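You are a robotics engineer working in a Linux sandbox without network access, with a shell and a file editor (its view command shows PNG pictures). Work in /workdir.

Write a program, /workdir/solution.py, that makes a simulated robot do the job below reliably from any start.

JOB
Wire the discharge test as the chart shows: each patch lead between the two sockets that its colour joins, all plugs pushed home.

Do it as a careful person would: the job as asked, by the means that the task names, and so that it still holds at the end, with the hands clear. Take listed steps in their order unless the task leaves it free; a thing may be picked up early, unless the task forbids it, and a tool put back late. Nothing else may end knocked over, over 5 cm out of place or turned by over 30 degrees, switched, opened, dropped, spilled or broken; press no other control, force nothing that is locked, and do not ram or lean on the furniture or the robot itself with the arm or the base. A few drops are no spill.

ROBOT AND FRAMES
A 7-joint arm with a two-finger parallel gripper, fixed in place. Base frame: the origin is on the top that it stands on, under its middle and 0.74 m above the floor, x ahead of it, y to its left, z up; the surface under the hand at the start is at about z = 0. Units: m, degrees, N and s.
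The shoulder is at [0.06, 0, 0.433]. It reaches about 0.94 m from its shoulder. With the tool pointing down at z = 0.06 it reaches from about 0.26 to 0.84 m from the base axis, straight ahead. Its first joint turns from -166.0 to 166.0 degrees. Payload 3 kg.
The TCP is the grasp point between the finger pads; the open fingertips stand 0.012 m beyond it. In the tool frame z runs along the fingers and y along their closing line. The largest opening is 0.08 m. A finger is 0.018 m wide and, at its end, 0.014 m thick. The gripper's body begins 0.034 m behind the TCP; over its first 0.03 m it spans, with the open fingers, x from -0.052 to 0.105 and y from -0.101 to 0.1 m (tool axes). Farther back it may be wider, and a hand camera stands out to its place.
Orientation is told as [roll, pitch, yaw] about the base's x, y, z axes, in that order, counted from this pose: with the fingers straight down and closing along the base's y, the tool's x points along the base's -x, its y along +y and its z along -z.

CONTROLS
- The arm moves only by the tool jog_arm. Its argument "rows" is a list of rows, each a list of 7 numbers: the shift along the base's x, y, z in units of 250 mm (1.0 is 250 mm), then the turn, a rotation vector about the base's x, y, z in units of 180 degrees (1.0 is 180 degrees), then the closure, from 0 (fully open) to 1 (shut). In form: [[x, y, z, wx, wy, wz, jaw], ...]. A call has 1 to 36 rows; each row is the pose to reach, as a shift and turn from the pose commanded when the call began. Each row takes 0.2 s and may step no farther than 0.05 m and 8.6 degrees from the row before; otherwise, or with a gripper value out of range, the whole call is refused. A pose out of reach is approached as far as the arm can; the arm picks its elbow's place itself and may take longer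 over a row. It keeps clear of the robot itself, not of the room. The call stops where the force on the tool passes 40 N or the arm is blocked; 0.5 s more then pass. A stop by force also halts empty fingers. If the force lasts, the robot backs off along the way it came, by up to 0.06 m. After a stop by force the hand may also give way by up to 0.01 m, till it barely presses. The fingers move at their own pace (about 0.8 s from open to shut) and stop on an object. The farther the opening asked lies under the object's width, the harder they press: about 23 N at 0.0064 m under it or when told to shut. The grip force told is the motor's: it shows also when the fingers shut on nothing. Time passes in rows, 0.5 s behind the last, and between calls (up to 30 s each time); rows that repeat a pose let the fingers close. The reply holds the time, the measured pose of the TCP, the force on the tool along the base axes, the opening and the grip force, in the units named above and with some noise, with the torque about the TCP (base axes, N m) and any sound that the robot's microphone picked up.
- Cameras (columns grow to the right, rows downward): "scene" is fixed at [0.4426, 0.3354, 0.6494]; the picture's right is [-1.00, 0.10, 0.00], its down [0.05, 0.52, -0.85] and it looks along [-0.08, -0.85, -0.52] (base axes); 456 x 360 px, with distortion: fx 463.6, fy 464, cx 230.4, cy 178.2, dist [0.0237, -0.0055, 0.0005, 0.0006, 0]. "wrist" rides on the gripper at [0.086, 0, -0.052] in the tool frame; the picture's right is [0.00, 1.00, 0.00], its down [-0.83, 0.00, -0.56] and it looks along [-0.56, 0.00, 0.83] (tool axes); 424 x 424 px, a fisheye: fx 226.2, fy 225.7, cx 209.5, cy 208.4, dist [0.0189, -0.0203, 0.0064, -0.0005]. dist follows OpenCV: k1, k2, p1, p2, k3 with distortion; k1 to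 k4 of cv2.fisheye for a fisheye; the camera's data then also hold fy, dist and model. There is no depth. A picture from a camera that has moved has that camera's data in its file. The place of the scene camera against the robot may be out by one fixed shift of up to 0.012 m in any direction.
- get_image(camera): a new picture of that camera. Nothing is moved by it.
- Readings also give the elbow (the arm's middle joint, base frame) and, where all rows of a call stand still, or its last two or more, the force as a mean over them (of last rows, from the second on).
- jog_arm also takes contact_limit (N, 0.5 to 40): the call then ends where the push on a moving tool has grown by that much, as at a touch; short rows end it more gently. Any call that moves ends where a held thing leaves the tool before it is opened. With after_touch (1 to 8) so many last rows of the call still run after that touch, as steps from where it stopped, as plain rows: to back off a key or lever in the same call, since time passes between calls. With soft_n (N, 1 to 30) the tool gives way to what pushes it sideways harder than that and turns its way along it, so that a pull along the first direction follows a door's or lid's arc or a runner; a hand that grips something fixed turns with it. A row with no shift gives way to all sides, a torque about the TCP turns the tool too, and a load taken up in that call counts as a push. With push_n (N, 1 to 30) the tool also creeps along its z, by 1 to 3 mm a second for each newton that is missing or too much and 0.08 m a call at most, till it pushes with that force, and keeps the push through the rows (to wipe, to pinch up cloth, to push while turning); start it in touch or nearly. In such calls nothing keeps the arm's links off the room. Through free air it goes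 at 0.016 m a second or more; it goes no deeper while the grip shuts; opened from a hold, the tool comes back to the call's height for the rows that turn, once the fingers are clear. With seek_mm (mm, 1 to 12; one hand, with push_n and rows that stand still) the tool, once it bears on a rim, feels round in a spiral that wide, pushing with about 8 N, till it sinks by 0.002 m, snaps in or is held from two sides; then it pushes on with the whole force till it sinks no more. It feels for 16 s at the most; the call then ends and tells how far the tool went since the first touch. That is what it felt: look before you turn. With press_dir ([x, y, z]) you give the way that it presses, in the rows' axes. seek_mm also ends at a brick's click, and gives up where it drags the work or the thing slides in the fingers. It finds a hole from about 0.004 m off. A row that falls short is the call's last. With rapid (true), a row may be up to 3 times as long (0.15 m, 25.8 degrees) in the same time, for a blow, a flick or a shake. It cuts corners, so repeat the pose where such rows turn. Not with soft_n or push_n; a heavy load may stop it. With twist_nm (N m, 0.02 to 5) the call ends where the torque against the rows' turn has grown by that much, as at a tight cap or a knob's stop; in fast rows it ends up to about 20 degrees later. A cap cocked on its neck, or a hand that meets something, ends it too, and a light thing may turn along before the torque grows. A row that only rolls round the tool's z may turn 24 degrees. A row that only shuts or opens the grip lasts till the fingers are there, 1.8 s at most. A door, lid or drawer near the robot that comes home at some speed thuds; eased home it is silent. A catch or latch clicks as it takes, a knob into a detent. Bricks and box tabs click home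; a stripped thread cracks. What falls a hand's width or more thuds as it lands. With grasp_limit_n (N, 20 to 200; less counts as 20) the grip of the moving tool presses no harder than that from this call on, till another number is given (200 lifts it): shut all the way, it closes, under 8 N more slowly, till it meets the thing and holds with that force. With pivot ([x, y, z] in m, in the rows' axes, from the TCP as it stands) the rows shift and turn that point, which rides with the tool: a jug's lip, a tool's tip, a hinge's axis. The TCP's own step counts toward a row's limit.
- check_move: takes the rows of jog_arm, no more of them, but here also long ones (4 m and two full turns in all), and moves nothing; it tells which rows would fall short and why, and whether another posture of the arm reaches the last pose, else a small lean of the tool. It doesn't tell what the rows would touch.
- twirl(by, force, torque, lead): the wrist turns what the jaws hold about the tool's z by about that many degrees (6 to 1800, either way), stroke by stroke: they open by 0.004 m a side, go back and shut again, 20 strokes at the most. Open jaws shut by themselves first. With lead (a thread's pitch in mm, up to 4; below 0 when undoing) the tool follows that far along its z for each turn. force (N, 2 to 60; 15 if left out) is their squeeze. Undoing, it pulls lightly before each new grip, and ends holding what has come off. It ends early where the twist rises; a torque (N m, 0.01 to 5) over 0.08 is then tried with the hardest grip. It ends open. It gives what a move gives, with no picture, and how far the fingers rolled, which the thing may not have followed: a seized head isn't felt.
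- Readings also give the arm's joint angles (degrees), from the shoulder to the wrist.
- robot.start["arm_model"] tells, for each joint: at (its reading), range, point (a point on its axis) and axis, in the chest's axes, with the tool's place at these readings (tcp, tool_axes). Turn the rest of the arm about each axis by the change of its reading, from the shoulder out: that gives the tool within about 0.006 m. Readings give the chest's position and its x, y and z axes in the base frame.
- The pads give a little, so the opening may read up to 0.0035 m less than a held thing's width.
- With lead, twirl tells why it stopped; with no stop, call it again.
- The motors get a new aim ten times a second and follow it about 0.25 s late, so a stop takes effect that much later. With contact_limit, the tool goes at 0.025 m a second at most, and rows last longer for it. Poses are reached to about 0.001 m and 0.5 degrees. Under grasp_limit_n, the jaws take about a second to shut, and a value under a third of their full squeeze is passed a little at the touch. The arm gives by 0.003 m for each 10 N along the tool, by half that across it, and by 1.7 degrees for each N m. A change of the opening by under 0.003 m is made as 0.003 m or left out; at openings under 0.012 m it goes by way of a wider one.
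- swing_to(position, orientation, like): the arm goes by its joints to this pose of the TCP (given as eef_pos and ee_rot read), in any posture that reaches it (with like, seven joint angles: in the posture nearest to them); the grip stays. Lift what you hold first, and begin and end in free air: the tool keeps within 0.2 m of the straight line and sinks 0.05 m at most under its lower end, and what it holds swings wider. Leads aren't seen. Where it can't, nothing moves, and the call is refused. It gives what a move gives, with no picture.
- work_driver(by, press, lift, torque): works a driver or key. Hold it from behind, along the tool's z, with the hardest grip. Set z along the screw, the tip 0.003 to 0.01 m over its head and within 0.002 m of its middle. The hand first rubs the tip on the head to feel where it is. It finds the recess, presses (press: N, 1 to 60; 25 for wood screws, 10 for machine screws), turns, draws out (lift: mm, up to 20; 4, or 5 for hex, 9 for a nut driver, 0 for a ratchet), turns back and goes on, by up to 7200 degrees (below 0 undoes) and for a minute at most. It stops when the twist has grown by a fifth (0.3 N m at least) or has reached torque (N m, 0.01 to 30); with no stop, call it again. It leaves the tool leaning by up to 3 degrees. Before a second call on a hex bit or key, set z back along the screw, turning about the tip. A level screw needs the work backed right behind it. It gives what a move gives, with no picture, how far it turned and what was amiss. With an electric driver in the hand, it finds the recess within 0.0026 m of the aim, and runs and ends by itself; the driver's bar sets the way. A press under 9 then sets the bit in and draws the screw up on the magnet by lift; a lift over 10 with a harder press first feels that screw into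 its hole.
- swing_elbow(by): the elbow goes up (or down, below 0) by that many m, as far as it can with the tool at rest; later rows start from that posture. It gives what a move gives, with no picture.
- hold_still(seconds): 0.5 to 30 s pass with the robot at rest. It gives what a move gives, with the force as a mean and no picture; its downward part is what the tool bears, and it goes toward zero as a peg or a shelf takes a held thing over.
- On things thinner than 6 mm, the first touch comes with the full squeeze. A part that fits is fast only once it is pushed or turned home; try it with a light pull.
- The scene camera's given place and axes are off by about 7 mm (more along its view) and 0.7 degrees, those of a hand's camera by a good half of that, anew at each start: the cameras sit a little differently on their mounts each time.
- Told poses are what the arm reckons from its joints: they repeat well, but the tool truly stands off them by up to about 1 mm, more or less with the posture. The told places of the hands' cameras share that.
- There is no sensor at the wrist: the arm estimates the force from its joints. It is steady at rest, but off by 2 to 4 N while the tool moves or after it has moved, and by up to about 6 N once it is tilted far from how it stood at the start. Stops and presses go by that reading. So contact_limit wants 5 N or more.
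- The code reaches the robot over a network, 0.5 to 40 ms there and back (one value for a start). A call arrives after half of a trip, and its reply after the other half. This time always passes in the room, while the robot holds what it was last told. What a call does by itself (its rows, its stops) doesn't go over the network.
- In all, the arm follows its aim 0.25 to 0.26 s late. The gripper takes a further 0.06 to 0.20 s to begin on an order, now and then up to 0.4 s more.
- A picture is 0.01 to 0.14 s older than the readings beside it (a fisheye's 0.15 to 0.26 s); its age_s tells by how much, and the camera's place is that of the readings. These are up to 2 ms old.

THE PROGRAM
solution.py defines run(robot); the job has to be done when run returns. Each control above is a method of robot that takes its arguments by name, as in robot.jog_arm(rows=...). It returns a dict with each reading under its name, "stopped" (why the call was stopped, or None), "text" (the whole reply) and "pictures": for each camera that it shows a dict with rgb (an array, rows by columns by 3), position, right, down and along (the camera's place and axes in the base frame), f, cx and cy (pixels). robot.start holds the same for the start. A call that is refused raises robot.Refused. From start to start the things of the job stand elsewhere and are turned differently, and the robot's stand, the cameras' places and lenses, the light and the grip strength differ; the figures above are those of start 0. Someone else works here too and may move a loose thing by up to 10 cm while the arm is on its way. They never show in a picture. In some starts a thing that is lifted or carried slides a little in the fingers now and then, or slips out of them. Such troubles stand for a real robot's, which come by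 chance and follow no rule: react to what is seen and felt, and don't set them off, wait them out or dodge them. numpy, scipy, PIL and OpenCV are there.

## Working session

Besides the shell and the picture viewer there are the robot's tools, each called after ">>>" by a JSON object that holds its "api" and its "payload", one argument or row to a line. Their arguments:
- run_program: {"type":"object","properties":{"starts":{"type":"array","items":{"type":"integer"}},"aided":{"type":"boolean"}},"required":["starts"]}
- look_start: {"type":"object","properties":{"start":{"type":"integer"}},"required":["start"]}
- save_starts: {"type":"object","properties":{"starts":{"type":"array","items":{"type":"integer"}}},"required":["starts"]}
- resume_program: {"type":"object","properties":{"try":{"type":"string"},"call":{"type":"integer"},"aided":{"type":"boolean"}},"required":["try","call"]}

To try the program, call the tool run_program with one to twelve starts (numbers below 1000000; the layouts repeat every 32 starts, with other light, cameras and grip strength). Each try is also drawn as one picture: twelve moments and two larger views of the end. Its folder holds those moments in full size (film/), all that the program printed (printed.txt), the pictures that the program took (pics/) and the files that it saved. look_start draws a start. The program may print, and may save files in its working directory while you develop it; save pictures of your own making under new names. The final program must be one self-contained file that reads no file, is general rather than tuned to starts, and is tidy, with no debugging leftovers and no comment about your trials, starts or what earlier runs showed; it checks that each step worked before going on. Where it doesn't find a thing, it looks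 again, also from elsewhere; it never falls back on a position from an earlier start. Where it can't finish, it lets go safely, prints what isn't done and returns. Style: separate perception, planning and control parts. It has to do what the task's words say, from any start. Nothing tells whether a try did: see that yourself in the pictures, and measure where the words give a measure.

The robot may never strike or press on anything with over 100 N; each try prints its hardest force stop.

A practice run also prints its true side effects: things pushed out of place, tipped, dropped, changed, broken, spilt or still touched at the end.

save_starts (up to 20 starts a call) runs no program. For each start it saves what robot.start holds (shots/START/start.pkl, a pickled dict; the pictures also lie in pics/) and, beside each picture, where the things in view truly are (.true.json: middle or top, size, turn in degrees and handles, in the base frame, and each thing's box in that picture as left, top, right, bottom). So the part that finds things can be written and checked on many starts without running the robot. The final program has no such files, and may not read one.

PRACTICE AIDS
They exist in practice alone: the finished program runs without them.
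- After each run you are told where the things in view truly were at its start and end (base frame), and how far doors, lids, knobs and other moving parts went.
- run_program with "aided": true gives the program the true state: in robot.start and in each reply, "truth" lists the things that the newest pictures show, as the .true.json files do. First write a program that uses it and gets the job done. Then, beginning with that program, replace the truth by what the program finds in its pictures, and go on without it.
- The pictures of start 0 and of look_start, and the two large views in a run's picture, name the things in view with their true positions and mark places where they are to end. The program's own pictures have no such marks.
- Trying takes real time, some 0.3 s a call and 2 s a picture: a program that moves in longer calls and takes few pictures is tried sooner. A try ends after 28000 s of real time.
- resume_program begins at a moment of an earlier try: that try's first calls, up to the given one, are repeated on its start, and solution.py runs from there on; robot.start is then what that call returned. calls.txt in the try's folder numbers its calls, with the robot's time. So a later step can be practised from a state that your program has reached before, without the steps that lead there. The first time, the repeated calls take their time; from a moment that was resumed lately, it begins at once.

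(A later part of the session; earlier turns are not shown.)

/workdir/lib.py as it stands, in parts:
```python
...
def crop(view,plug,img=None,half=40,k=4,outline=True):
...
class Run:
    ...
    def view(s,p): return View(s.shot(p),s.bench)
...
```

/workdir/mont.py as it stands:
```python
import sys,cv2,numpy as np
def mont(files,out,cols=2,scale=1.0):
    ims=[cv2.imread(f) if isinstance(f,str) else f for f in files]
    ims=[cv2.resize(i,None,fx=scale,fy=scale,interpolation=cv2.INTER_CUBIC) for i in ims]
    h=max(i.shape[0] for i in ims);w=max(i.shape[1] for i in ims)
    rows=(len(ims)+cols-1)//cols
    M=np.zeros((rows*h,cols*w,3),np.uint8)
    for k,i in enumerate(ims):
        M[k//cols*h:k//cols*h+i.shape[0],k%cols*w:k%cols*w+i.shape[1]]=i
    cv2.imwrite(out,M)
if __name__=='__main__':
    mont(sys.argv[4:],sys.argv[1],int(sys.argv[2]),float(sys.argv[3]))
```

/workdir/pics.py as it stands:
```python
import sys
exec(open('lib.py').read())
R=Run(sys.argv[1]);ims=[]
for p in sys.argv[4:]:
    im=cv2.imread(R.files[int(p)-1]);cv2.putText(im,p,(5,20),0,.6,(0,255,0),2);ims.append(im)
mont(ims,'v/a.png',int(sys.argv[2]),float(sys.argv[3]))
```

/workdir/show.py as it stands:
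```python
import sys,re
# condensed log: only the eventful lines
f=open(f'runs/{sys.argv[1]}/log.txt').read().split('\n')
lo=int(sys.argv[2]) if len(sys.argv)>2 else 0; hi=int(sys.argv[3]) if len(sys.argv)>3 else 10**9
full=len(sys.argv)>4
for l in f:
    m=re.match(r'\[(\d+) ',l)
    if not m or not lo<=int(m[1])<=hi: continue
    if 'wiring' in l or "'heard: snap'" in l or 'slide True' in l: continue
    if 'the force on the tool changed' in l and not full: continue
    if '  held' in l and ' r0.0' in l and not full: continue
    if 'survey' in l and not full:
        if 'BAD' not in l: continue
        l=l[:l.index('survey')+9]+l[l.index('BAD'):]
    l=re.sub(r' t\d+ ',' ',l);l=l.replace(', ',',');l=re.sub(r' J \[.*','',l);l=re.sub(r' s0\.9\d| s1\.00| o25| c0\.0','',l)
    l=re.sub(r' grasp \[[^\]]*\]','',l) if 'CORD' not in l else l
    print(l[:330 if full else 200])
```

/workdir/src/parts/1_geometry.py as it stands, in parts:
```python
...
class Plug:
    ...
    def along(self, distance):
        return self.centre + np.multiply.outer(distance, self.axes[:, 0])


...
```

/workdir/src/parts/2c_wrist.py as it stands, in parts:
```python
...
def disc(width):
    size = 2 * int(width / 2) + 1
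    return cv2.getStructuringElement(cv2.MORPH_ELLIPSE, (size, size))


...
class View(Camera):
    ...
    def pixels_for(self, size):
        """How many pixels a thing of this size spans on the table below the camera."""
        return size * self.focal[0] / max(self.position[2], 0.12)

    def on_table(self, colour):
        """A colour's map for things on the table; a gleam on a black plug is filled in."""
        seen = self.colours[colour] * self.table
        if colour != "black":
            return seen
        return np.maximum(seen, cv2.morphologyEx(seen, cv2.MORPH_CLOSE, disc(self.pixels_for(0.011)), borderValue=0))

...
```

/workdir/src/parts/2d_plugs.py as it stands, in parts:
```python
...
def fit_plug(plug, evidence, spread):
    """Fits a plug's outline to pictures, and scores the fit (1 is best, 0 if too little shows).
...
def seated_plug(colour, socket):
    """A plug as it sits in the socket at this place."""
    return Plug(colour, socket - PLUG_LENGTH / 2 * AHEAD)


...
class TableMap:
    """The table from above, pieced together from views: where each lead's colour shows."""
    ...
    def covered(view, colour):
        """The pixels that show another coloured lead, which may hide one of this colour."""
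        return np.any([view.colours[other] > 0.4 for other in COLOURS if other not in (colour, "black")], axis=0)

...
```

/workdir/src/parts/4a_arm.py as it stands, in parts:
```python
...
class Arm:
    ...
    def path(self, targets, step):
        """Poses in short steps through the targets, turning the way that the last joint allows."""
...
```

View /workdir/v/b.png

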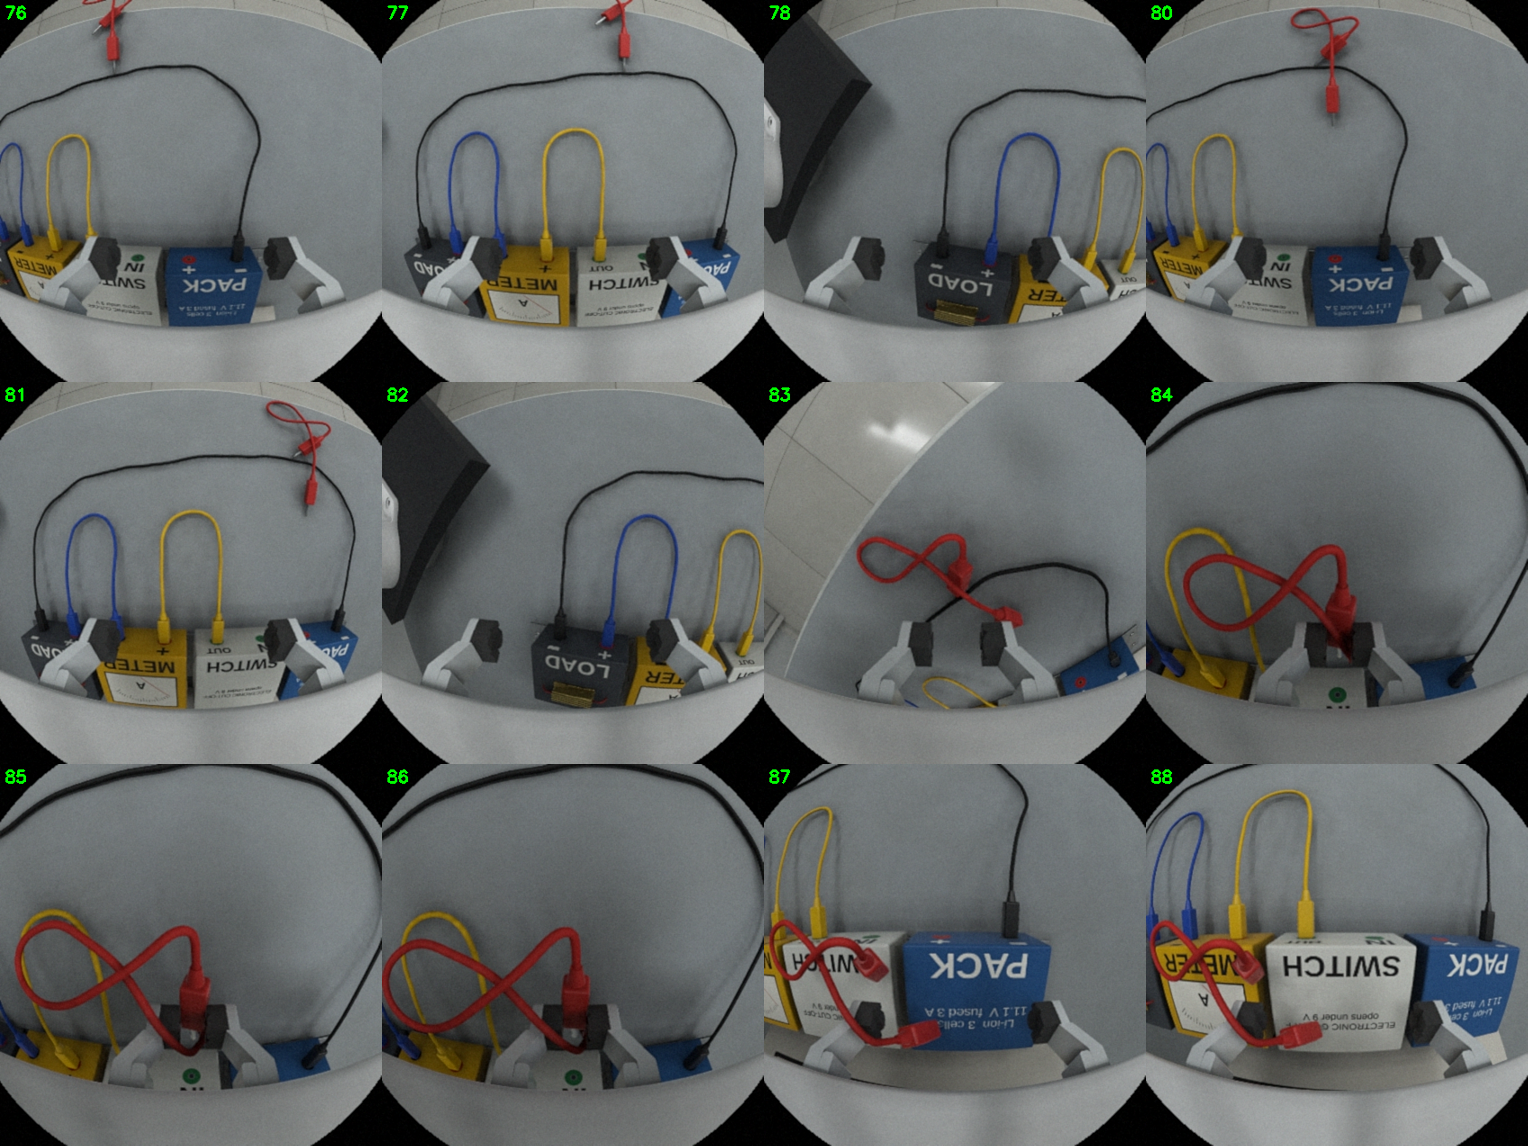

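View /workdir/v/a.png

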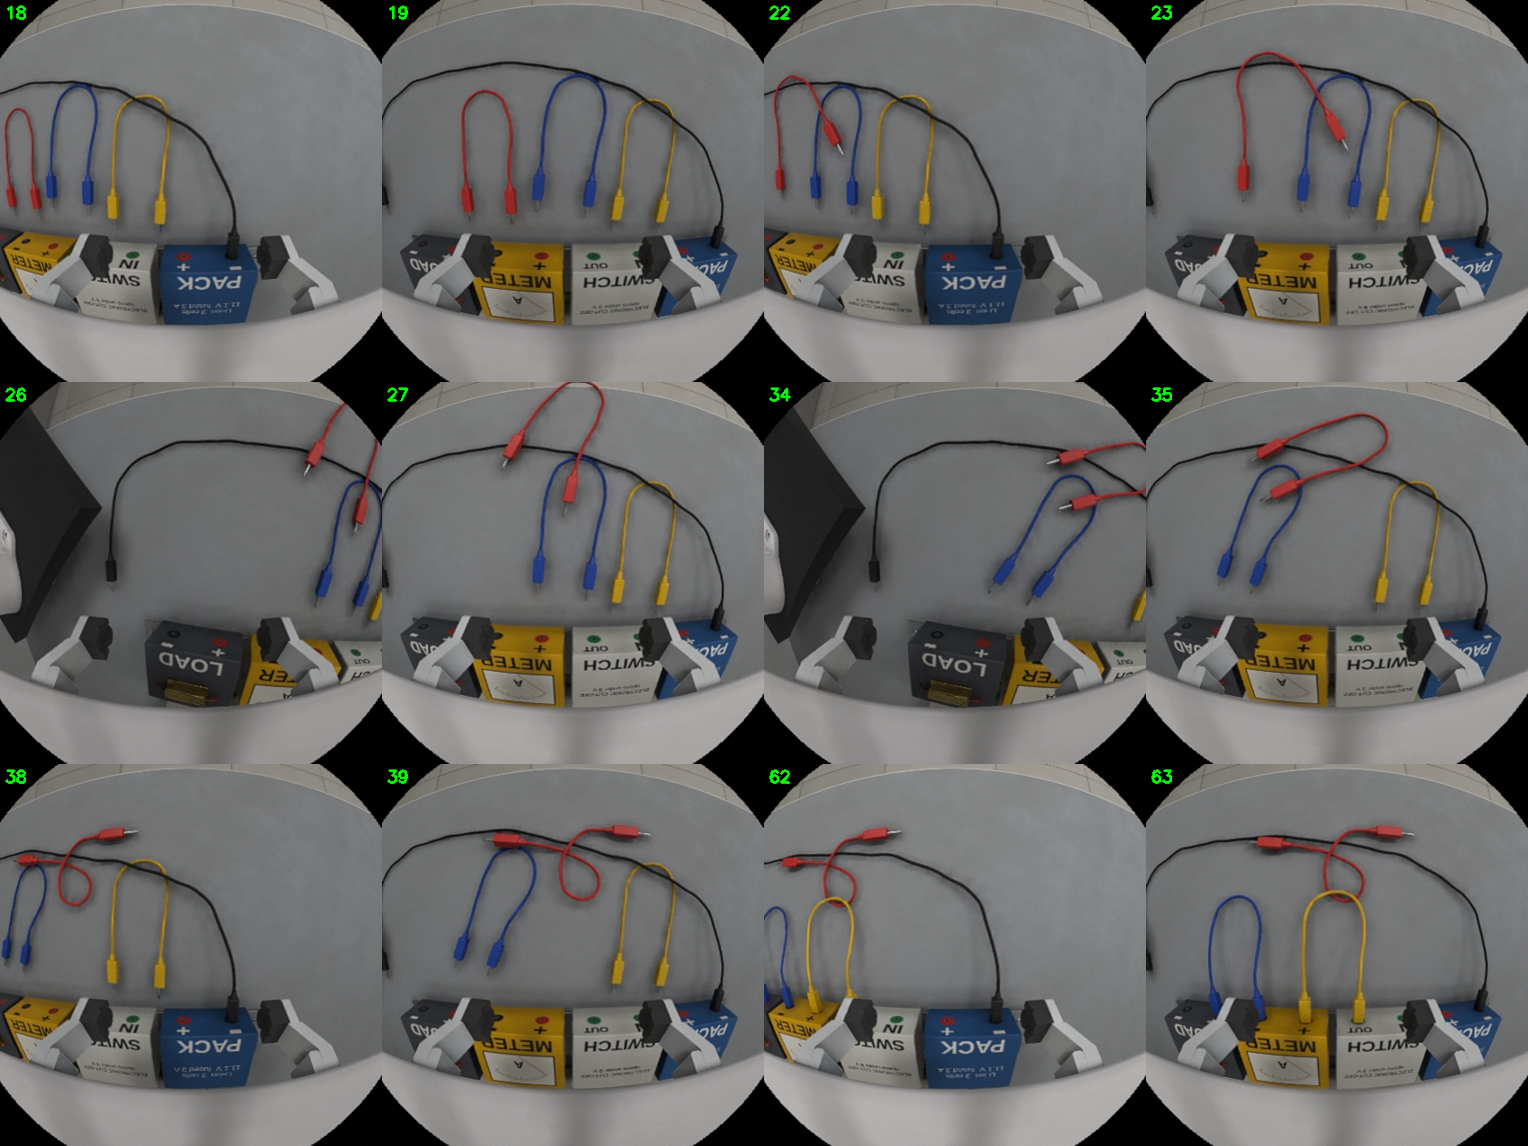

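```bash
cd /workdir && python3 pics.py 020_start11 4 0.9 19 21 23 25 27 29 31 35 39 44 50 58; grep survey runs/020_start11/log.txt | head -14 | cut -c1-220
```

```text
[40 t43 p15] survey 3 red[-65, -145, 6]h14 red[-81, -83, 7]h15 yel[-115, 194, 6]h19 yel[-100, 133, 7]h20 blu[-91, 20, 7]h19 blu[-108, 81, 7]h19 bla[-64, -199, 5]h-4 bla[-39, 312, 4]h-3
[70 t84 p20] survey 3 red[-65, -145, 6]h14 red[-81, -83, 7]h15 yel[-115, 193, 7]h19 yel[-100, 132, 7]h20 blu[-91, 20, 7]h20 blu[-108, 81, 8]h19 bla[-39, 311, 5]h-3
[87 t115 p24] survey 3 red[-66, -143, 7]h6 red[-155, -60, 9]h10 yel[-115, 193, 7]h19 yel[-101, 132, 7]h20 blu[-90, 20, 7]h21 blu[-108, 81, 7]h20r2 bla[-41, 310, 5]h3
[104 t150 p28] survey 3 red[-161, -70, 8]h21 red[-241, -95, 8]h31 yel[-115, 193, 7]h19 yel[-101, 132, 8]h20 blu[-91, 20, 7]h22 blu[-108, 81, 8]h20r2 bla[-41, 310, 5]h10
[121 t186 p32] survey 3 red[-264, 61, 12]h1r-10 red[-320, 52, 9]h-44 yel[-115, 193, 7]h19 yel[-100, 132, 7]h20 blu[-90, 20, 7]h22 blu[-108, 81, 8]h20 bla[-41, 310, 5]h11
[138 t218 p36] survey 3 red[-265, 61, 11]h0r-11 red[-321, 52, 8]h-44 yel[-115, 193, 7]h19 yel[-101, 133, 7]h20 blu[-104, -96, 7]h-20 blu[-107, 75, 7]h41 bla[-41, 310, 5]h11
[155 t249 p40] survey 3 red[-265, 62, 10]h0r-10 red[-321, 53, 9]h-44 yel[-100, 133, 6]h20 yel[-115, 194, 5]h19 blu[-105, -97, 6]h-9 blu[-106, -31, 6]h-1 bla[-41, 312, 4]h11
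[186 t293 p45] survey 3 red[-264, 61, 12]h1r-10 red[-320, 52, 9]h-44 yel[-100, 132, 7]h20 yel[-115, 193, 6]h19 blu[-98, -39, 7]h45 bla[-41, 310, 5]h11
[243 t367 p51] survey 3 red[-265, 61, 11]h0r-10 red[-320, 52, 9]h-44 yel[-100, 132, 7]h20 yel[-115, 193, 6]h19 bla[-41, 310, 5]h12
[260 t397 p55] survey 3 red[-264, 61, 12]h0r-10 red[-320, 52, 9]h-44 yel[-104, 31, 7]h-12 yel[-112, 188, 7]h39 bla[-42, 309, 5]h11
[277 t429 p59] survey 3 red[-264, 61, 12]h0r-10 red[-320, 52, 9]h-44 yel[-105, 93, 7]h-3 yel[-105, 31, 7]h-7 bla[-41, 310, 5]h12
[294 t461 p63] survey 3 red[-264, 61, 12]h0r-10 red[-320, 52, 9]h-44 yel[-105, 31, 7]h-7 yel[-105, 94, 8]h-3 bla[-78, 249, 6]h-8
[324 t504 p68] survey 3 red[-264, 61, 10]h1r-10 red[-320, 51, 8]h-44 yel[-104, 30, 7]h-7 yel[-105, 93, 6]h-3
[354 t546 p73] survey 3 red[-266, 61, 12]h2r-11 red[-320, 52, 9]h-43 yel[-98, 87, 7]h45
```

View /workdir/v/a.png

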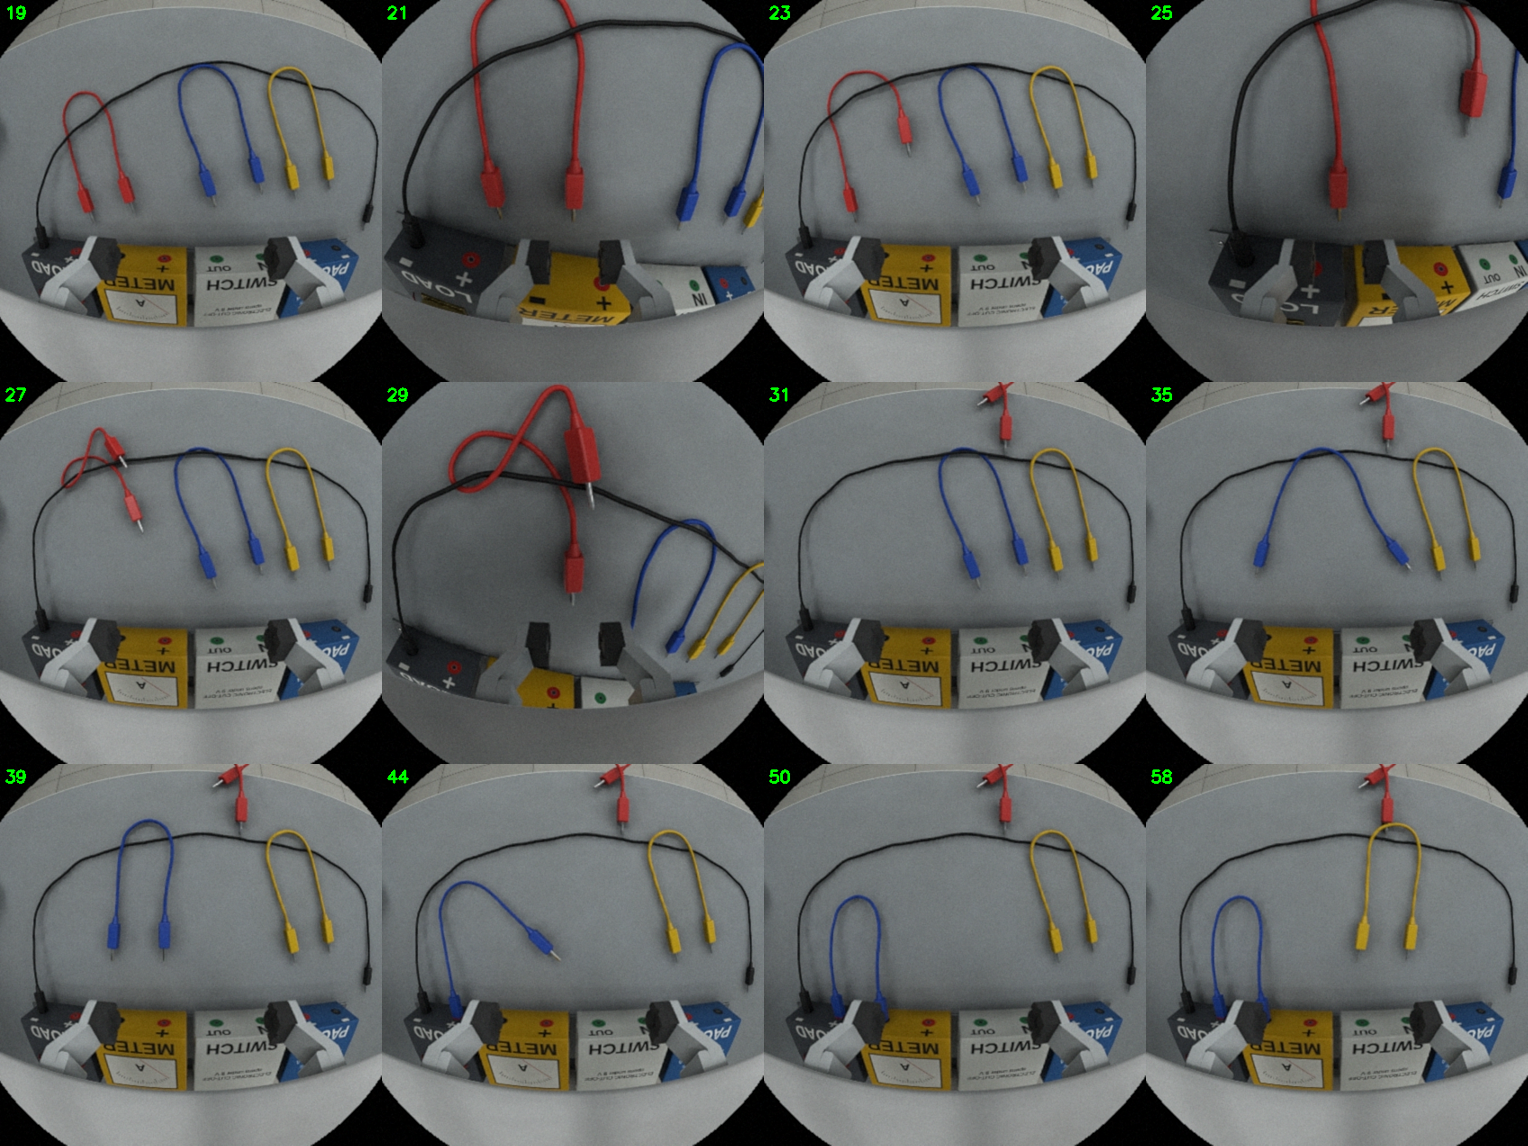

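```bash
cd /workdir && python3 show.py 020_start11 384 470 f | cut -c1-250; for s in 4 8 15 6; do echo == $s; python3 show.py 020_start$s | grep -v "press True" | cut -c1-150; done
```

```text
[384 p78] survey 3 red[-266,61,11]h2r-10 red[-321,52,8]h-43
[384 p78] STEP red[-266,61,11]h2r-10 y2 -> [-192,156] y0 cost 3.8
[393 p79]    ! ['stopped in row 8: the force on the tool changed by as much as was aske'] [-193,157,21] [-1.  0. -2.] 0.0123
[401 p82] survey 3 red[-190,155,13]h-1r-10 red[-257,156,14]h-46r-7   BAD red[-257,156,14]h-46r-7s0.84 true red[-259,155,11]h-26r-24
[401 p82] STEP red[-257,156,14]h-46r-7 s0.84 y-46 c0.2 -> socket 2 cost 2.6
[410 p84]   held [  2.3   0.4 -20.1] r0.0 h-1.4 s0.81 guess [ 2.3  0.  -9.4] true [ -3.4   0.9 -15. ] 0 0
[417 p84]   slide False [ 8.3 -0.6 -0.1] [-17.  -2.   2.] roll0 pitch0
[420 p85]   held [  2.3   0.5 -20.2] r0.0 h-1.8 guess [ 2.3  0.  -9.4] true [ -3.4   0.9 -14.6] 0 0
[425 p85]   feel False [8.9 3.  5.1] [-9.  0. -4.] roll0 pitch0
[429 p86]   held [  2.3   0.4 -21.3] r0.0 h-0.6 guess [ 2.3  0.  -9.4] true [ -3.7  -2.8 -15.2] -2 21
[434 p86]    ! ['stopped in row 2: it sank and bears again,or is held from two sides; '] [-24,92,58] [-3. -0. -1.] 0.0117
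[434 p86]   feel True [14.3 -0.2  0.6] [-3. -0. -1.] roll0 pitch0
[441 p86]   press False [-23.6  92.2  58. ] [-3. -0. -2.] 0.0117 34 [(-24,5),(-24,9),(-24,12),(-24,15),(-23,18),(-23,20),(-24,2)]
[460 p86]   press False [-35.7  92.5  44.9] [-5. -2.  3.] 0.0078 0 [(-40,3),(-39,5),(-38,5),(-36,6),(-35,8),(-34,10),(-36,4)]
== 4
[38 p12] rolls [0,0,0,0,0,0,0,-18]
[44 p15] STEP bla[-147,-224,6]h-7 y-7 -> socket 7 cost 1.0
[64 p17]   press False [ -22.6 -215.5   44.3] [ 0. -2. -2.] 0.0121 30 [(-43,0),(-43,0),(-43,0),(-25,16),(-24,18),(-23,21),(-23,0)]
[89 p20] STEP red[-153,-138,7]h14 y14 -> [-242,-125] y0 cost 3.0
[106 p24] STEP red[-175,-80,7]h-1 y-1 c0.2 -> [-242,0] y0 cost 1.5
[123 p28] STEP blu[-68,-65,8]h14 y14 -> socket 6 cost 2.5
[132 p30]   held [  1.9   0.7 -10.5] r-4.8 h-0.3 guess [ 1.9  0.  -8.9] true [-0.4 -0.2 -9.1] 0 0
[138 p30]   slide False [ 3.6 -0.2  0.1] [-14.  -2.   1.] roll-0 pitch-5
[141 p31]   held [  1.9   0.9 -10.6] r-4.5 h-0.2 guess [ 1.9  0.  -8.9] true [-0.7 -0.5 -9.2] 0 0
[146 p31]    ! ['stopped in row 2: it sank and bears again,or is held from two sides; '] [-24,-158,44] [-0. -1.  2.] 0.0121
[146 p31]   feel True [14.9  0.3 -3. ] [-0. -1.  2.] roll-0 pitch-5
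[161 p34] STEP blu[-86,-14,8]h46 y36 o28 c0.1 -> socket 5 cost 1.1
[192 p39] STEP yel[-76,160,8]h-14 y-14 -> [-82,62] y0 cost 4.8
[209 p43] STEP yel[-60,211,8]h31 y21 o28 c0.1 -> [-107,125] y0 cost 3.5
[226 p47] STEP bla[-53,279,6]h3 y3 LEAN7,0 -> [-80,250] y0 cost 3.5
[243 p51] STEP bla[-79,249,7]h-5 y-5 -> socket 0 cost 1.0
[265 p53]   press False [-21.8 216.6  45.1] [-0. -1.  1.] 0.0121 30 [(-43,-1),(-24,6),(-23,8),(-22,11),(-22,13),(-22,15),(-22,2)]
[293 p56] STEP yel[-81,63,8]h-3 y-3 -> socket 4 cost 2.4
[323 p61] STEP yel[-99,117,8]h53 y53 -> socket 3 cost 1.0
[345 p63]   press False [-21.7  31.3  45.9] [-0.  2. -2.] 0.0121 30 [(-44,-1),(-23,7),(-23,10),(-22,12),(-22,16),(-21,17),(-22,2)]
[372 p66] STEP red[-232,-147,7]h-31 y-21 o22 c0.3 -> [-192,-62] y0 cost 6.7
[389 p70] STEP red[-240,-1,7]h25 y25 -> [-217,94] y0 cost 5.4
[406 p74] STEP red[-191,-52,7]h-30 y-30 -> [-217,31] y0 cost 4.2
[423 p78] STEP red[-215,93,7]h10 s0.83 y10 -> [-132,156] y0 cost 3.2
[440 p82] STEP red[-203,38,8]h-52 y-72 o32 c0.5 -> socket 2 cost 2.5
[474 p87] STEP red[-114,187,8]h64 y64 -> socket 1 cost 1.0
[496 p89]   press False [-22.7 156.3  45.8] [ 3. -0. -3.] 0.0121 30 [(-43,1),(-23,5),(-22,7),(-23,11),(-23,14),(-23,17),(-23,-2)]
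[525 p93] gaps {0: 0.5,1: -0.0,2: -0.2,3: -0.5,4: -0.4,5: 0.1,6: -0.2,7: -0.2}
[526 p93] PRINT All leads are wired as the chart shows.
[526 p93] truth red[-17,157,36]h-0 red[-17,92,36]h-0 yel[-17,31,36]h-0 yel[-17,-34,36]h-0 blu[-17,-93,36]h-0 blu[-17,-158,36]h-0 bla[-17,-218,36]h-0 b
== 8
[34 p12] rolls [0,0,0,0,0,0,0,0]
[40 p15] STEP bla[-170,249,5]h10 s0.88 y10 LEAN20,0 o19 c1.0 -> [-160,188] y0 cost 3.5
[57 p19] STEP bla[-158,187,5]h-7 s0.89 y-7 -> socket 0 cost 1.0
[79 p21]   press False [-26.1 215.6  43.7] [-1.  1. -3.] 0.0122 36 [(-43,1),(-28,13),(-27,15),(-27,18),(-27,20),(-26,22),(-26,0)]
[107 p24] STEP red[-67,-117,7]h-2 y-2 -> [-162,-125] y0 cost 4.7
[124 p28] STEP red[-89,-178,7]h14 y14 -> [-242,-188] y0 cost 3.3
[141 p32] STEP bla[-83,-254,5]h8 y28 o32 c0.5 -> socket 7 cost 1.5
[172 p37] STEP red[-172,-119,6]h-15 y-15 -> [-242,-125] y0 cost 2.9
[189 p41] STEP blu[-117,-61,7]h7r2 y7 -> [-82,-156] y0 cost 3.7
[206 p45] survey 3 BAD red[-245,-123,6]h1r4s0.82 true red[-234,-123,7]h1
[206 p45] STEP blu[-118,-4,7]h45r2 y45 -> socket 5 cost 2.0
[228 p47]   press False [-22.8 -94.3  46.5] [ 1.  2. -7.] 0.0122 36 [(-43,-1),(-25,5),(-23,6),(-23,10),(-23,15),(-23,17),(-23,-1)]
[256 p50] STEP blu[-76,-158,6]h-19 y-19 -> socket 6 cost 1.0
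[286 p55] STEP yel[-109,69,8]h5 y5 -> socket 4 cost 2.5
[301 p57]   slide False [ 2.  -0.2  0.4] [-15.  -5.   0.] roll-0 pitch0
[309 p58]    ! ['stopped in row 2: it sank and bears again,or is held from two sides; '] [-26,-34,45] [-2. -1. -1.] 0.0122
[309 p58]   feel True [13.5  0.3 -1.8] [-2. -1. -1.] roll-0 pitch0
[317 p58]   press False [-23.1 -34.1  44.9] [-1. -1. -0.] 0.0122 36 [(-26,8),(-26,10),(-25,13),(-24,16),(-24,18),(-23,20),(-23,-1)]
[345 p61] STEP yel[-98,120,7]h53 y53 -> socket 3 cost 1.0
[367 p63]   press False [-20.7  31.1  45.6] [-0. -5. -1.] 0.0122 36 [(-43,2),(-23,1),(-22,3),(-22,6),(-21,8),(-20,11),(-21,-3)]
[394 p66] STEP red[-235,-122,6]h1r2 y1 c0.2 -> [-217,0] y0 cost 8.0
[411 p70] STEP red[-206,-152,5]h-34 y-34 o19 c0.1 -> [-192,-62] y0 cost 6.4
[428 p74] STEP red[-213,-1,7]h13 y13 -> [-192,94] y0 cost 5.3
[445 p78] STEP red[-186,-51,7]h-35 y-35 -> [-217,31] y0 cost 4.2
[462 p82] STEP red[-191,93,7]h2 y2 -> [-162,156] y0 cost 3.2
[479 p86] STEP red[-207,38,7]h-37 y-37 -> socket 2 cost 2.1
[509 p91] STEP red[-143,172,8]h61 y61 c0.2 -> socket 1 cost 1.2
[531 p93]   press False [-21.8 155.9  45.6] [ 1.  2. -7.] 0.0122 36 [(-44,1),(-24,5),(-23,6),(-22,8),(-22,10),(-21,13),(-22,-2)]
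[560 p97] gaps {0: 0.6,1: -0.5,2: -0.0,3: -0.5,4: -0.3,5: -0.0,6: -0.6,7: -0.7}
[561 p97] PRINT All leads are wired as the chart shows.
[561 p97] truth red[-17,156,36]h0 red[-17,91,36]h0 yel[-17,31,36]h0 yel[-17,-34,36]h0 blu[-17,-94,36]h0 blu[-17,-159,36]h0 bla[-17,-219,36]h0 bla[-17,
== 15
[37 p12] rolls [0,0,0,0,0,0,0,-14]
[43 p15] STEP bla[-5,310,5]h-4 y-14 o28 c0.1 -> socket 0 cost 1.1
[65 p17]   press False [-21.  217.8  45.5] [-1. -1. -1.] 0.0122 26 [(-43,0),(-24,4),(-23,7),(-22,10),(-21,12),(-21,14),(-21,1)]
[92 p20] STEP red[-185,2,7]h6 y6 -> [-242,62] y0 cost 2.9
[109 p24] STEP red[-177,-61,8]h3r4 y3 c0.2 -> [-267,0] y0 cost 3.0
[126 p28] STEP blu[-175,-8,8]h-20 y-20 -> [-107,-31] y0 cost 3.3
[143 p32] STEP blu[-168,-76,6]h-16 y-16 -> socket 6 cost 2.1
[174 p37] STEP blu[-106,-35,7]h50 y50 -> socket 5 cost 1.0
[195 p39]   press False [-22.5 -92.1  44.3] [-4.  2.  2.] 0.0122 26 [(-42,-1),(-43,-2),(-25,12),(-24,15),(-23,18),(-22,21),(-23,6)]
[221 p42] STEP yel[-79,102,7]h-1 y-1 -> [-82,31] y0 cost 4.1
[238 p46] STEP yel[-75,161,8]h25 y25 -> [-107,94] y0 cost 3.1
[255 p50] STEP yel[-79,33,7]h-17 y-17 -> socket 4 cost 2.1
[285 p55] STEP yel[-85,80,7]h38 y38 -> socket 3 cost 1.0
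[300 p57]   slide False [ 1.8 -0.   0.6] [-14.  -2.   2.] roll0 pitch0
[308 p58]    ! ['stopped in row 2: it sank and bears again,or is held from two sides; '] [-31,33,43] [-1. -2. -0.] 0.0122
[308 p58]   feel True [ 7.6  0.1 -2.9] [-1. -2. -0.] roll0 pitch0
[316 p58]   press False [-27.3  32.6  43.6] [-1. -2.  2.] 0.0122 26 [(-31,8),(-30,10),(-28,11),(-28,13),(-28,17),(-27,21),(-27,0)]
[342 p61] STEP red[-237,61,7]h-8 y-8 -> [-192,156] y0 cost 3.8
[359 p65] STEP red[-255,2,7]h-53 y-73 o32 c0.7 -> socket 2 cost 3.1
[378 p67]   slide False [1.7 0.1 0. ] [-15.  -3.   0.] roll0 pitch0
[386 p68]    ! ['stopped in row 2: it sank and bears again,or is held from two sides; '] [-25,92,47] [-2. -2. -0.] 0.0122
[386 p68]   feel True [13.  -0.2  2.2] [-2. -2. -0.] roll0 pitch0
[392 p68]   press False [-24.6  92.2  47.2] [-2. -2. -2.] 0.0122 26 [(-25,1),(-25,4),(-25,9),(-25,12),(-25,16),(-24,20),(-25,1)]
[419 p71] STEP red[-173,192,6]h93 y93 c0.2 -> socket 1 cost 1.2
[435 p73]   slide False [ 9.1  0.1 -0.9] [-12.   2.  -3.] roll0 pitch0
[443 p74]    ! ['stopped in row 2: it sank and bears again,or is held from two sides; '] [-26,157,45] [-2. -2. -1.] 0.0122
[443 p74]   feel True [11.5 -0.2  0.6] [-2. -2. -1.] roll0 pitch0
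[451 p74]   press False [-24.1 157.4  45. ] [-1. -2. -2.] 0.0122 26 [(-26,8),(-26,11),(-26,14),(-26,16),(-25,19),(-24,20),(-24,1)]
[478 p77] STEP bla[-57,-198,6]h-6 grasp [-216,-153] y-66 o16 c1.6 -> [-291,-23] y-66 CORD cost 3.9
[498 p81] STEP bla[-177,-140,4]h-33 y-23 o28 c0.4 -> socket 7 cost 1.4
[531 p87] gaps {0: -0.9,1: -0.5,2: -0.4,3: -0.6,4: -0.6,5: 0.0,6: -0.7,7: 1.8}
[549 p87]   press False [ -41.9 -215.6   44.5] [-0. -2. -1.] 0.009 0 [(-42,4),(-42,10),(-41,15),(-41,23),(-41,27),(-41,32),(-42,0)]
[560 p91] gaps {0: 0.3,1: -0.5,2: 0.0,3: -0.3,4: -0.4,5: 0.2,6: -0.5,7: 1.5}
[578 p91]   press False [ -42.1 -216.    44.3] [-0. -1. -1.] 0.0073 0 [(-42,4),(-42,9),(-42,18),(-41,22),(-41,27),(-41,35),(-42,0)]
[589 p95] gaps {0: -0.5,1: -0.6,2: 0.1,3: -0.5,4: -0.5,5: 0.2,6: -0.4,7: 1.2}
[590 p95] PRINT All leads are wired as the chart shows.
[590 p95] truth red[-18,158,36]h-0 red[-18,93,36]h-0 yel[-18,33,36]h-0 yel[-18,-32,36]h-0 blu[-19,-93,36]h-0 blu[-19,-158,36]h-0 bla[-19,-217,36]h-0 b
== 6
[34 p12] rolls [0,0,0,0,0,0,0,0]
[40 p15] STEP bla[-107,259,5]h7 y7 LEAN20,0 o19 c1.0 -> [-105,188] y0 cost 3.5
[57 p19] STEP bla[-103,188,5]h-12 y-12 -> socket 0 cost 1.0
[88 p24] STEP red[-50,-206,8]h-6 y-6 c0.3 -> [-132,-188] y0 cost 9.8
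[105 p28] STEP red[-60,-144,7]h-16 y-16 -> [-162,-62] y0 cost 3.8
[122 p32] STEP red[-116,-194,7]h-20 y-20 -> [-242,-125] y0 cost 3.0
[139 p36] STEP bla[-54,-249,5]h5 y15 o28 c0.1 -> socket 7 cost 1.1
[169 p41] STEP red[-177,-62,7]h-13r2 y-13 c0.2 -> [-242,31] y0 cost 1.7
[186 p45] STEP blu[-55,-41,8]h24 y24 c0.3 -> socket 6 cost 3.9
[218 p50] STEP blu[-82,9,8]h53 y43 o28 c0.4 -> socket 5 cost 1.4
[251 p55] STEP yel[-96,72,8]h1 y1 -> socket 4 cost 2.7
[281 p60] STEP yel[-90,126,8]h52r2 y42 o28 c0.1 -> socket 3 cost 1.1
[303 p62]   press False [-20.7  31.4  45.5] [-4.  2. -8.] 0.0122 24 [(-43,-1),(-23,4),(-22,8),(-22,11),(-22,13),(-20,17),(-21,3)]
[330 p65] STEP red[-232,-124,8]h-32r4 y-32 c0.2 -> [-217,-31] y0 cost 5.6
[347 p69] STEP red[-237,30,8]h15r2 y15 c0.2 -> [-192,156] y0 cost 4.5
[364 p73] STEP red[-207,-17,8]h-45 y-45 c0.2 -> socket 2 cost 2.6
[394 p78] STEP red[-172,173,7]h77 y77 c0.2 -> socket 1 cost 1.2
[416 p80]   press False [-21.4 156.6  45.9] [-2. -1. -3.] 0.0122 23 [(-43,-4),(-23,7),(-23,9),(-22,11),(-22,14),(-21,15),(-21,3)]
[446 p84] gaps {0: 1.0,1: -0.4,2: -0.3,3: -0.3,4: -0.1,5: -0.2,6: -0.7,7: -0.1}
[447 p84] PRINT All leads are wired as the chart shows.
[447 p84] truth red[-18,156,36]h-0 red[-17,92,36]h-0 yel[-17,31,36]h-0 yel[-18,-33,36]h-0 blu[-17,-93,36]h-0 blu[-17,-158,36]h-0 bla[-18,-218,36]h-0 b
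```

```bash
cd /workdir && cat > /tmp/t.py <<'EOF'
exec(open('lib.py').read())
ims=[]
for name,ps in (('020_start11',[(87,90),(100,103),(120,123)]),('020_start15',[(84,87)]),('020_start6',[(81,84)])):
    R=Run(name)
    for a,b in ps:
        V=[R.view(p) for p in range(a,b+1)];s=R.bench.sockets[7]
        V=sorted(V,key=lambda v:abs(v.position[1]-s[1]))[:2];home=seated_plug('black',s)
        for v in V: ims+=[crop(v,home,half=45,k=4),crop(v,home,v.on_table('black'),half=45,k=4)]
mont(ims,'v/a.png',4,.9)
EOF
python3 /tmp/t.py
```

```text
(no output)
```

View /workdir/v/a.png

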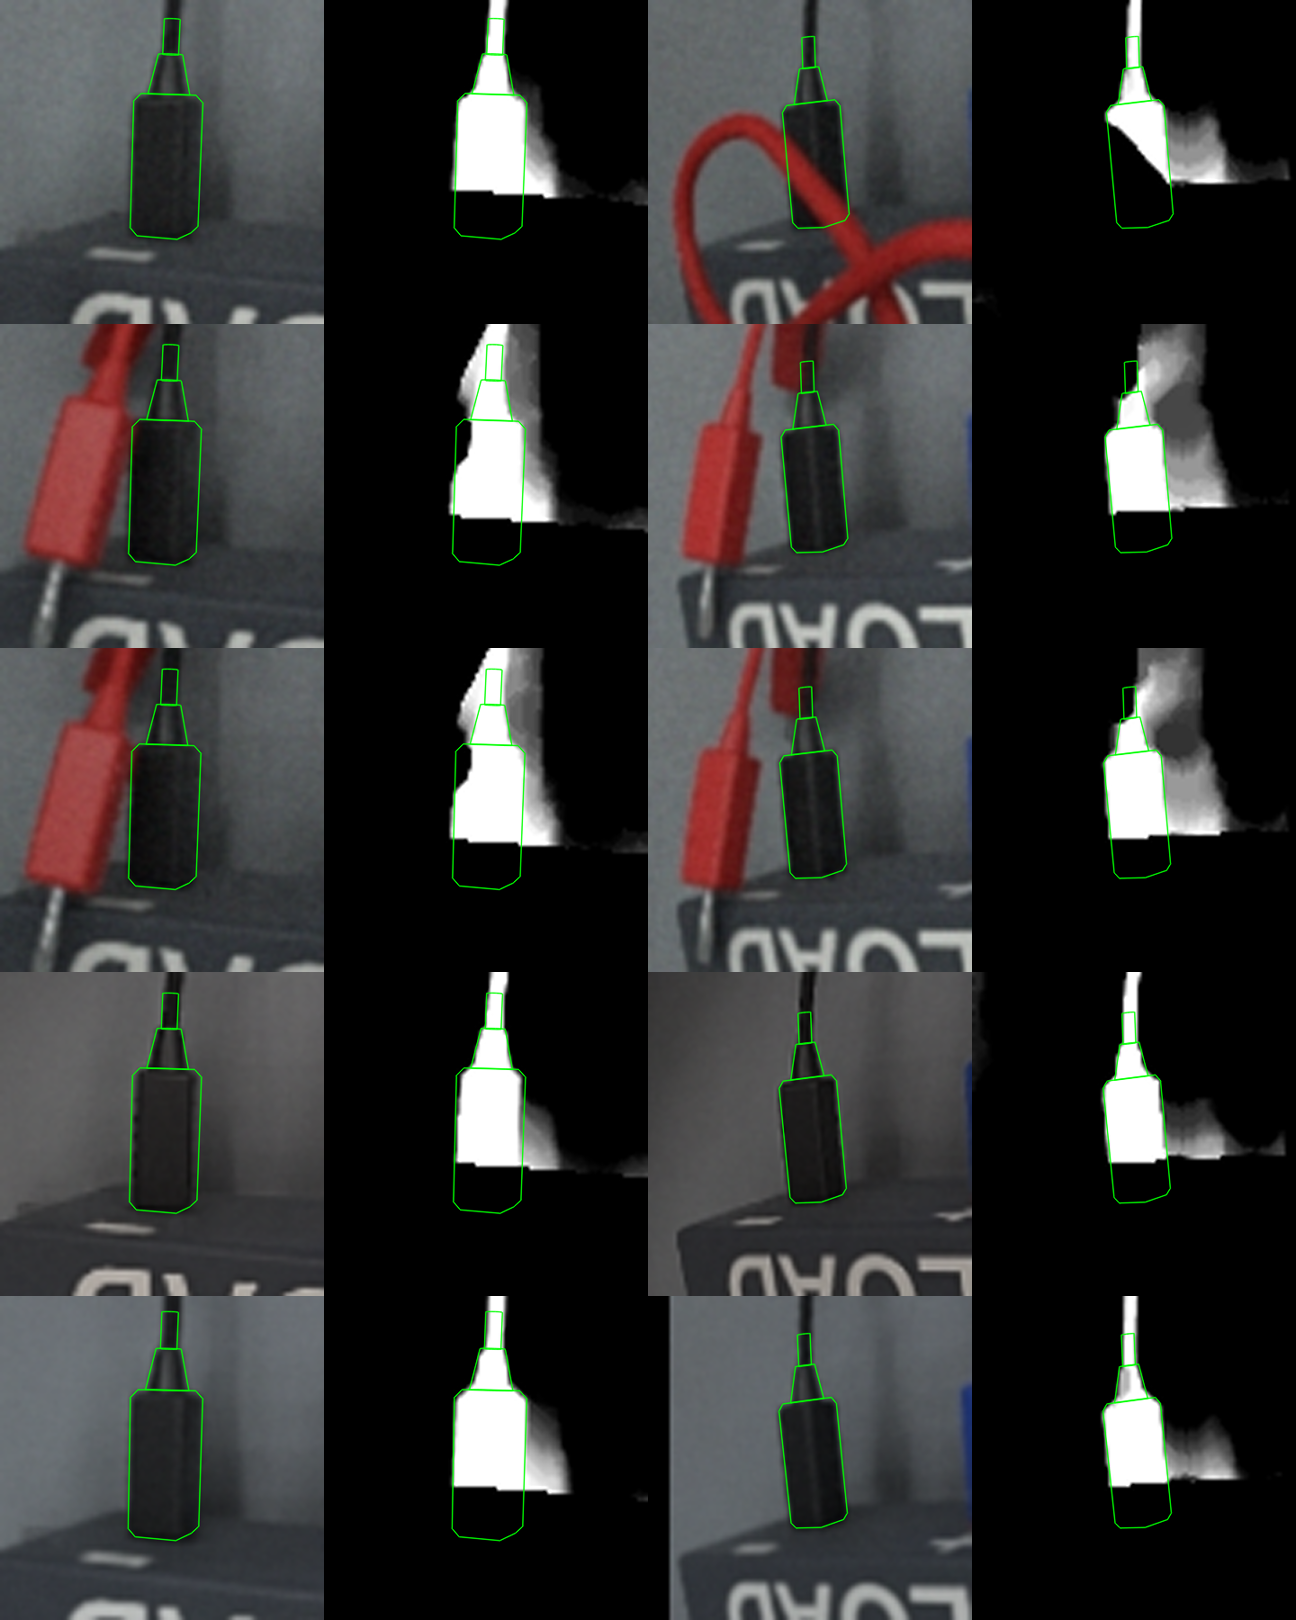

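```bash
cd /workdir && grep -h "  held" runs/020_*/log.txt | python3 -c "
import sys,re,numpy as np
A=[]
for l in sys.stdin:
    n=[float(x) for x in re.findall(r'-?\d+\.?\d*',l[l.index('held'):])]
    if len(n)>=14: A.append(n[:14])
A=np.array(A);ok=np.abs(A[:,13])<90;A=A[ok]
for r,t,dz,dy,dx in sorted(zip(A[:,3],A[:,12],A[:,2]-A[:,11],A[:,1]-A[:,10],A[:,0]-A[:,9])): print(f'{r:.1f}/{t:.0f}/dz{dz:.1f}/dy{dy:.1f}/dx{dx:.1f}',end='  ')
"
cat > /tmp/t.py <<'EOF'
exec(open('lib.py').read())
import re
def gap2(views,colour,socket,mode):
    home = seated_plug(colour, socket)
    views = sorted(views, key=lambda view: abs(view.position[1] - socket[1]))[:2]
    def ev(v):
        cov=cv2.dilate(TableMap.covered(v,colour).astype(np.uint8),disc(v.pixels_for(.008)))>0
        if mode==0: return v,v.on_table(colour),v.table
        if mode==1: return v,v.colours[colour],v.table&~cov
        if mode==2: return v,v.colours[colour]**3,v.table&~cov
    evidence = [ev(view) for view in views]
    fits = [fit_plug(replace(home, centre=home.along(-gap)), evidence, (0.005, 0.0007, 0.0, 1.5, 0.0)) for gap in (0.001, 0.01)]
    best = max(fits, key=lambda fit: fit.score)
    return f'{(home.centre[0] - best.centre[0])*1000:.1f}({best.score:.2f})'
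for d in sorted(glob.glob('runs/0[12][068]_start*')):
    if not os.path.exists(d+'/log.txt'): continue
    ps=[int(m) for m in re.findall(r' p(\d+)\] gaps',open(d+'/log.txt').read())][:4]
    if not ps: continue
    try: R=Run(d[5:])
    except Exception as e: continue
    for p in ps:
        V=[R.view(i) for i in range(p-3,p+1)]
        print(d[5:],p,'|',' | '.join(' '.join(gap2(V,'black',R.bench.sockets[s],m) for m in range(3)) for s in (0,7)))
EOF
python3 /tmp/t.py
```

```text
-6.0/0/dz2.0/dy0.8/dx0.6  -5.7/-2/dz-0.5/dy-0.7/dx0.4  -5.3/-3/dz-0.4/dy-0.3/dx0.7  -5.3/-1/dz-0.9/dy-0.1/dx-0.4  -5.1/-1/dz-1.1/dy0.5/dx-0.2  -4.8/0/dz-1.4/dy0.9/dx2.3  -4.5/0/dz-1.4/dy1.4/dx2.6  0.0/-3/dz-2.7/dy0.4/dx1.6  0.0/-2/dz-6.1/dy3.2/dx6.0  0.0/-2/dz1.2/dy-0.3/dx1.5  0.0/-2/dz1.6/dy0.2/dx2.1  0.0/-1/dz-1.6/dy-0.3/dx2.3  0.0/-1/dz-1.3/dy0.9/dx3.1  0.0/-1/dz-1.2/dy1.7/dx3.4  0.0/-1/dz-0.7/dy0.8/dx3.3  0.0/-1/dz1.4/dy1.3/dx1.2  0.0/0/dz-5.6/dy-0.4/dx5.7  0.0/0/dz-5.1/dy-0.5/dx5.7  0.0/0/dz-1.4/dy2.2/dx3.4  0.0/0/dz-1.1/dy1.6/dx2.6  0.0/0/dz-0.9/dy1.3/dx2.8  0.0/0/dz-0.5/dy-0.5/dx0.6  0.0/0/dz-0.5/dy0.7/dx1.9  0.0/0/dz-0.5/dy1.3/dx2.8  0.0/0/dz-0.4/dy0.3/dx0.2  0.0/0/dz-0.3/dy0.5/dx2.1  0.0/0/dz-0.2/dy0.9/dx1.4  0.0/0/dz0.0/dy-0.4/dx2.3  0.0/0/dz0.0/dy1.6/dx3.1  0.0/0/dz0.1/dy-0.3/dx0.7  0.0/0/dz0.2/dy0.9/dx1.1  0.0/0/dz0.3/dy-1.0/dx-0.8  0.0/0/dz0.3/dy-0.2/dx0.1  0.0/0/dz0.3/dy-0.1/dx0.9  0.0/0/dz0.3/dy1.0/dx2.3  0.0/0/dz0.3/dy-0.6/dx0.4  0.0/0/dz0.4/dy0.7/dx0.2  0.0/0/dz0.4/dy1.6/dx0.8  0.0/0/dz0.5/dy0.4/dx2.1  0.0/0/dz0.6/dy-0.8/dx1.5  0.0/0/dz0.8/dy0.1/dx0.8  0.0/0/dz1.2/dy-0.4/dx-0.8  0.0/0/dz1.2/dy0.3/dx1.0  0.0/0/dz1.2/dy1.2/dx0.3  0.0/0/dz1.3/dy1.8/dx-0.1  0.0/0/dz1.8/dy1.4/dx-0.2  0.0/1/dz0.1/dy1.3/dx0.3  0.0/2/dz-0.8/dy0.0/dx2.7  0.0/2/dz-0.5/dy1.0/dx1.9  0.0/3/dz0.3/dy0.3/dx0.9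  0.0/4/dz-1.1/dy1.6/dx0.4  0.0/4/dz-0.4/dy1.4/dx0.6  0.0/4/dz0.9/dy-0.4/dx-0.2  0.0/5/dz0.7/dy0.4/dx-0.1  0.0/6/dz-1.0/dy0.7/dx1.5  0.0/6/dz-0.8/dy0.0/dx2.0  016_start7 117 | 0.3(0.98) -0.2(0.97) -0.3(0.95) | 0.5(0.95) 0.5(0.95) 0.6(0.94)
018_start1 49 | -0.7(0.96) -0.7(0.96) -0.7(0.94) | -18.6(0.00) -18.6(0.00) -18.6(0.00)
018_start1 60 | -1.0(0.96) -1.0(0.96) -0.3(0.95) | -19.0(0.00) -19.0(0.00) -18.6(0.00)
018_start1 132 | -0.9(0.96) -0.8(0.97) -0.6(0.96) | 1.8(0.91) 2.4(0.92) 2.5(0.93)
018_start4 36 | -14.5(0.00) -14.5(0.00) -15.3(0.00) | -0.4(0.87) 0.1(0.89) 0.3(0.89)
018_start8 78 | 1.1(0.95) -0.3(0.96) 0.3(0.95) | -0.2(0.92) 0.5(0.92) 0.6(0.93)
020_start10 112 | -0.7(0.98) -0.7(0.97) -0.3(0.95) | 0.2(0.97) 0.2(0.95) 0.2(0.95)
020_start11 90 | 0.6(0.93) -0.2(0.96) -0.1(0.95) | 1.9(0.71) 0.1(0.90) 0.6(0.90)
020_start11 103 | 0.3(0.93) 0.5(0.96) 0.3(0.96) | -3.4(0.65) -0.5(0.65) 1.1(0.82)
020_start11 110 | 0.4(0.94) 0.5(0.97) 0.2(0.95) | -3.8(0.63) -0.7(0.65) 0.0(0.84)
020_start11 123 | 0.5(0.93) -0.8(0.96) -0.3(0.95) | -4.9(0.67) -0.8(0.65) 0.5(0.82)
020_start15 87 | -0.9(0.97) -0.4(0.97) -0.2(0.95) | 1.8(0.93) -0.2(0.92) 0.5(0.93)
020_start15 91 | 0.3(0.97) -0.3(0.97) -0.2(0.95) | 1.5(0.93) 1.7(0.92) 0.4(0.92)
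020_start15 95 | -0.5(0.97) -0.5(0.97) -0.4(0.95) | 1.2(0.93) 1.4(0.92) 0.3(0.92)
020_start4 93 | 0.5(0.94) -0.5(0.96) -0.5(0.95) | -0.2(0.88) -0.2(0.88) -0.2(0.88)
020_start6 84 | 1.0(0.94) -0.5(0.95) 0.2(0.95) | -0.1(0.92) -0.0(0.92) -0.8(0.92)
020_start8 97 | 0.6(0.96) -0.2(0.97) 0.2(0.95) | -0.7(0.90) -0.1(0.91) -0.0(0.93)
```

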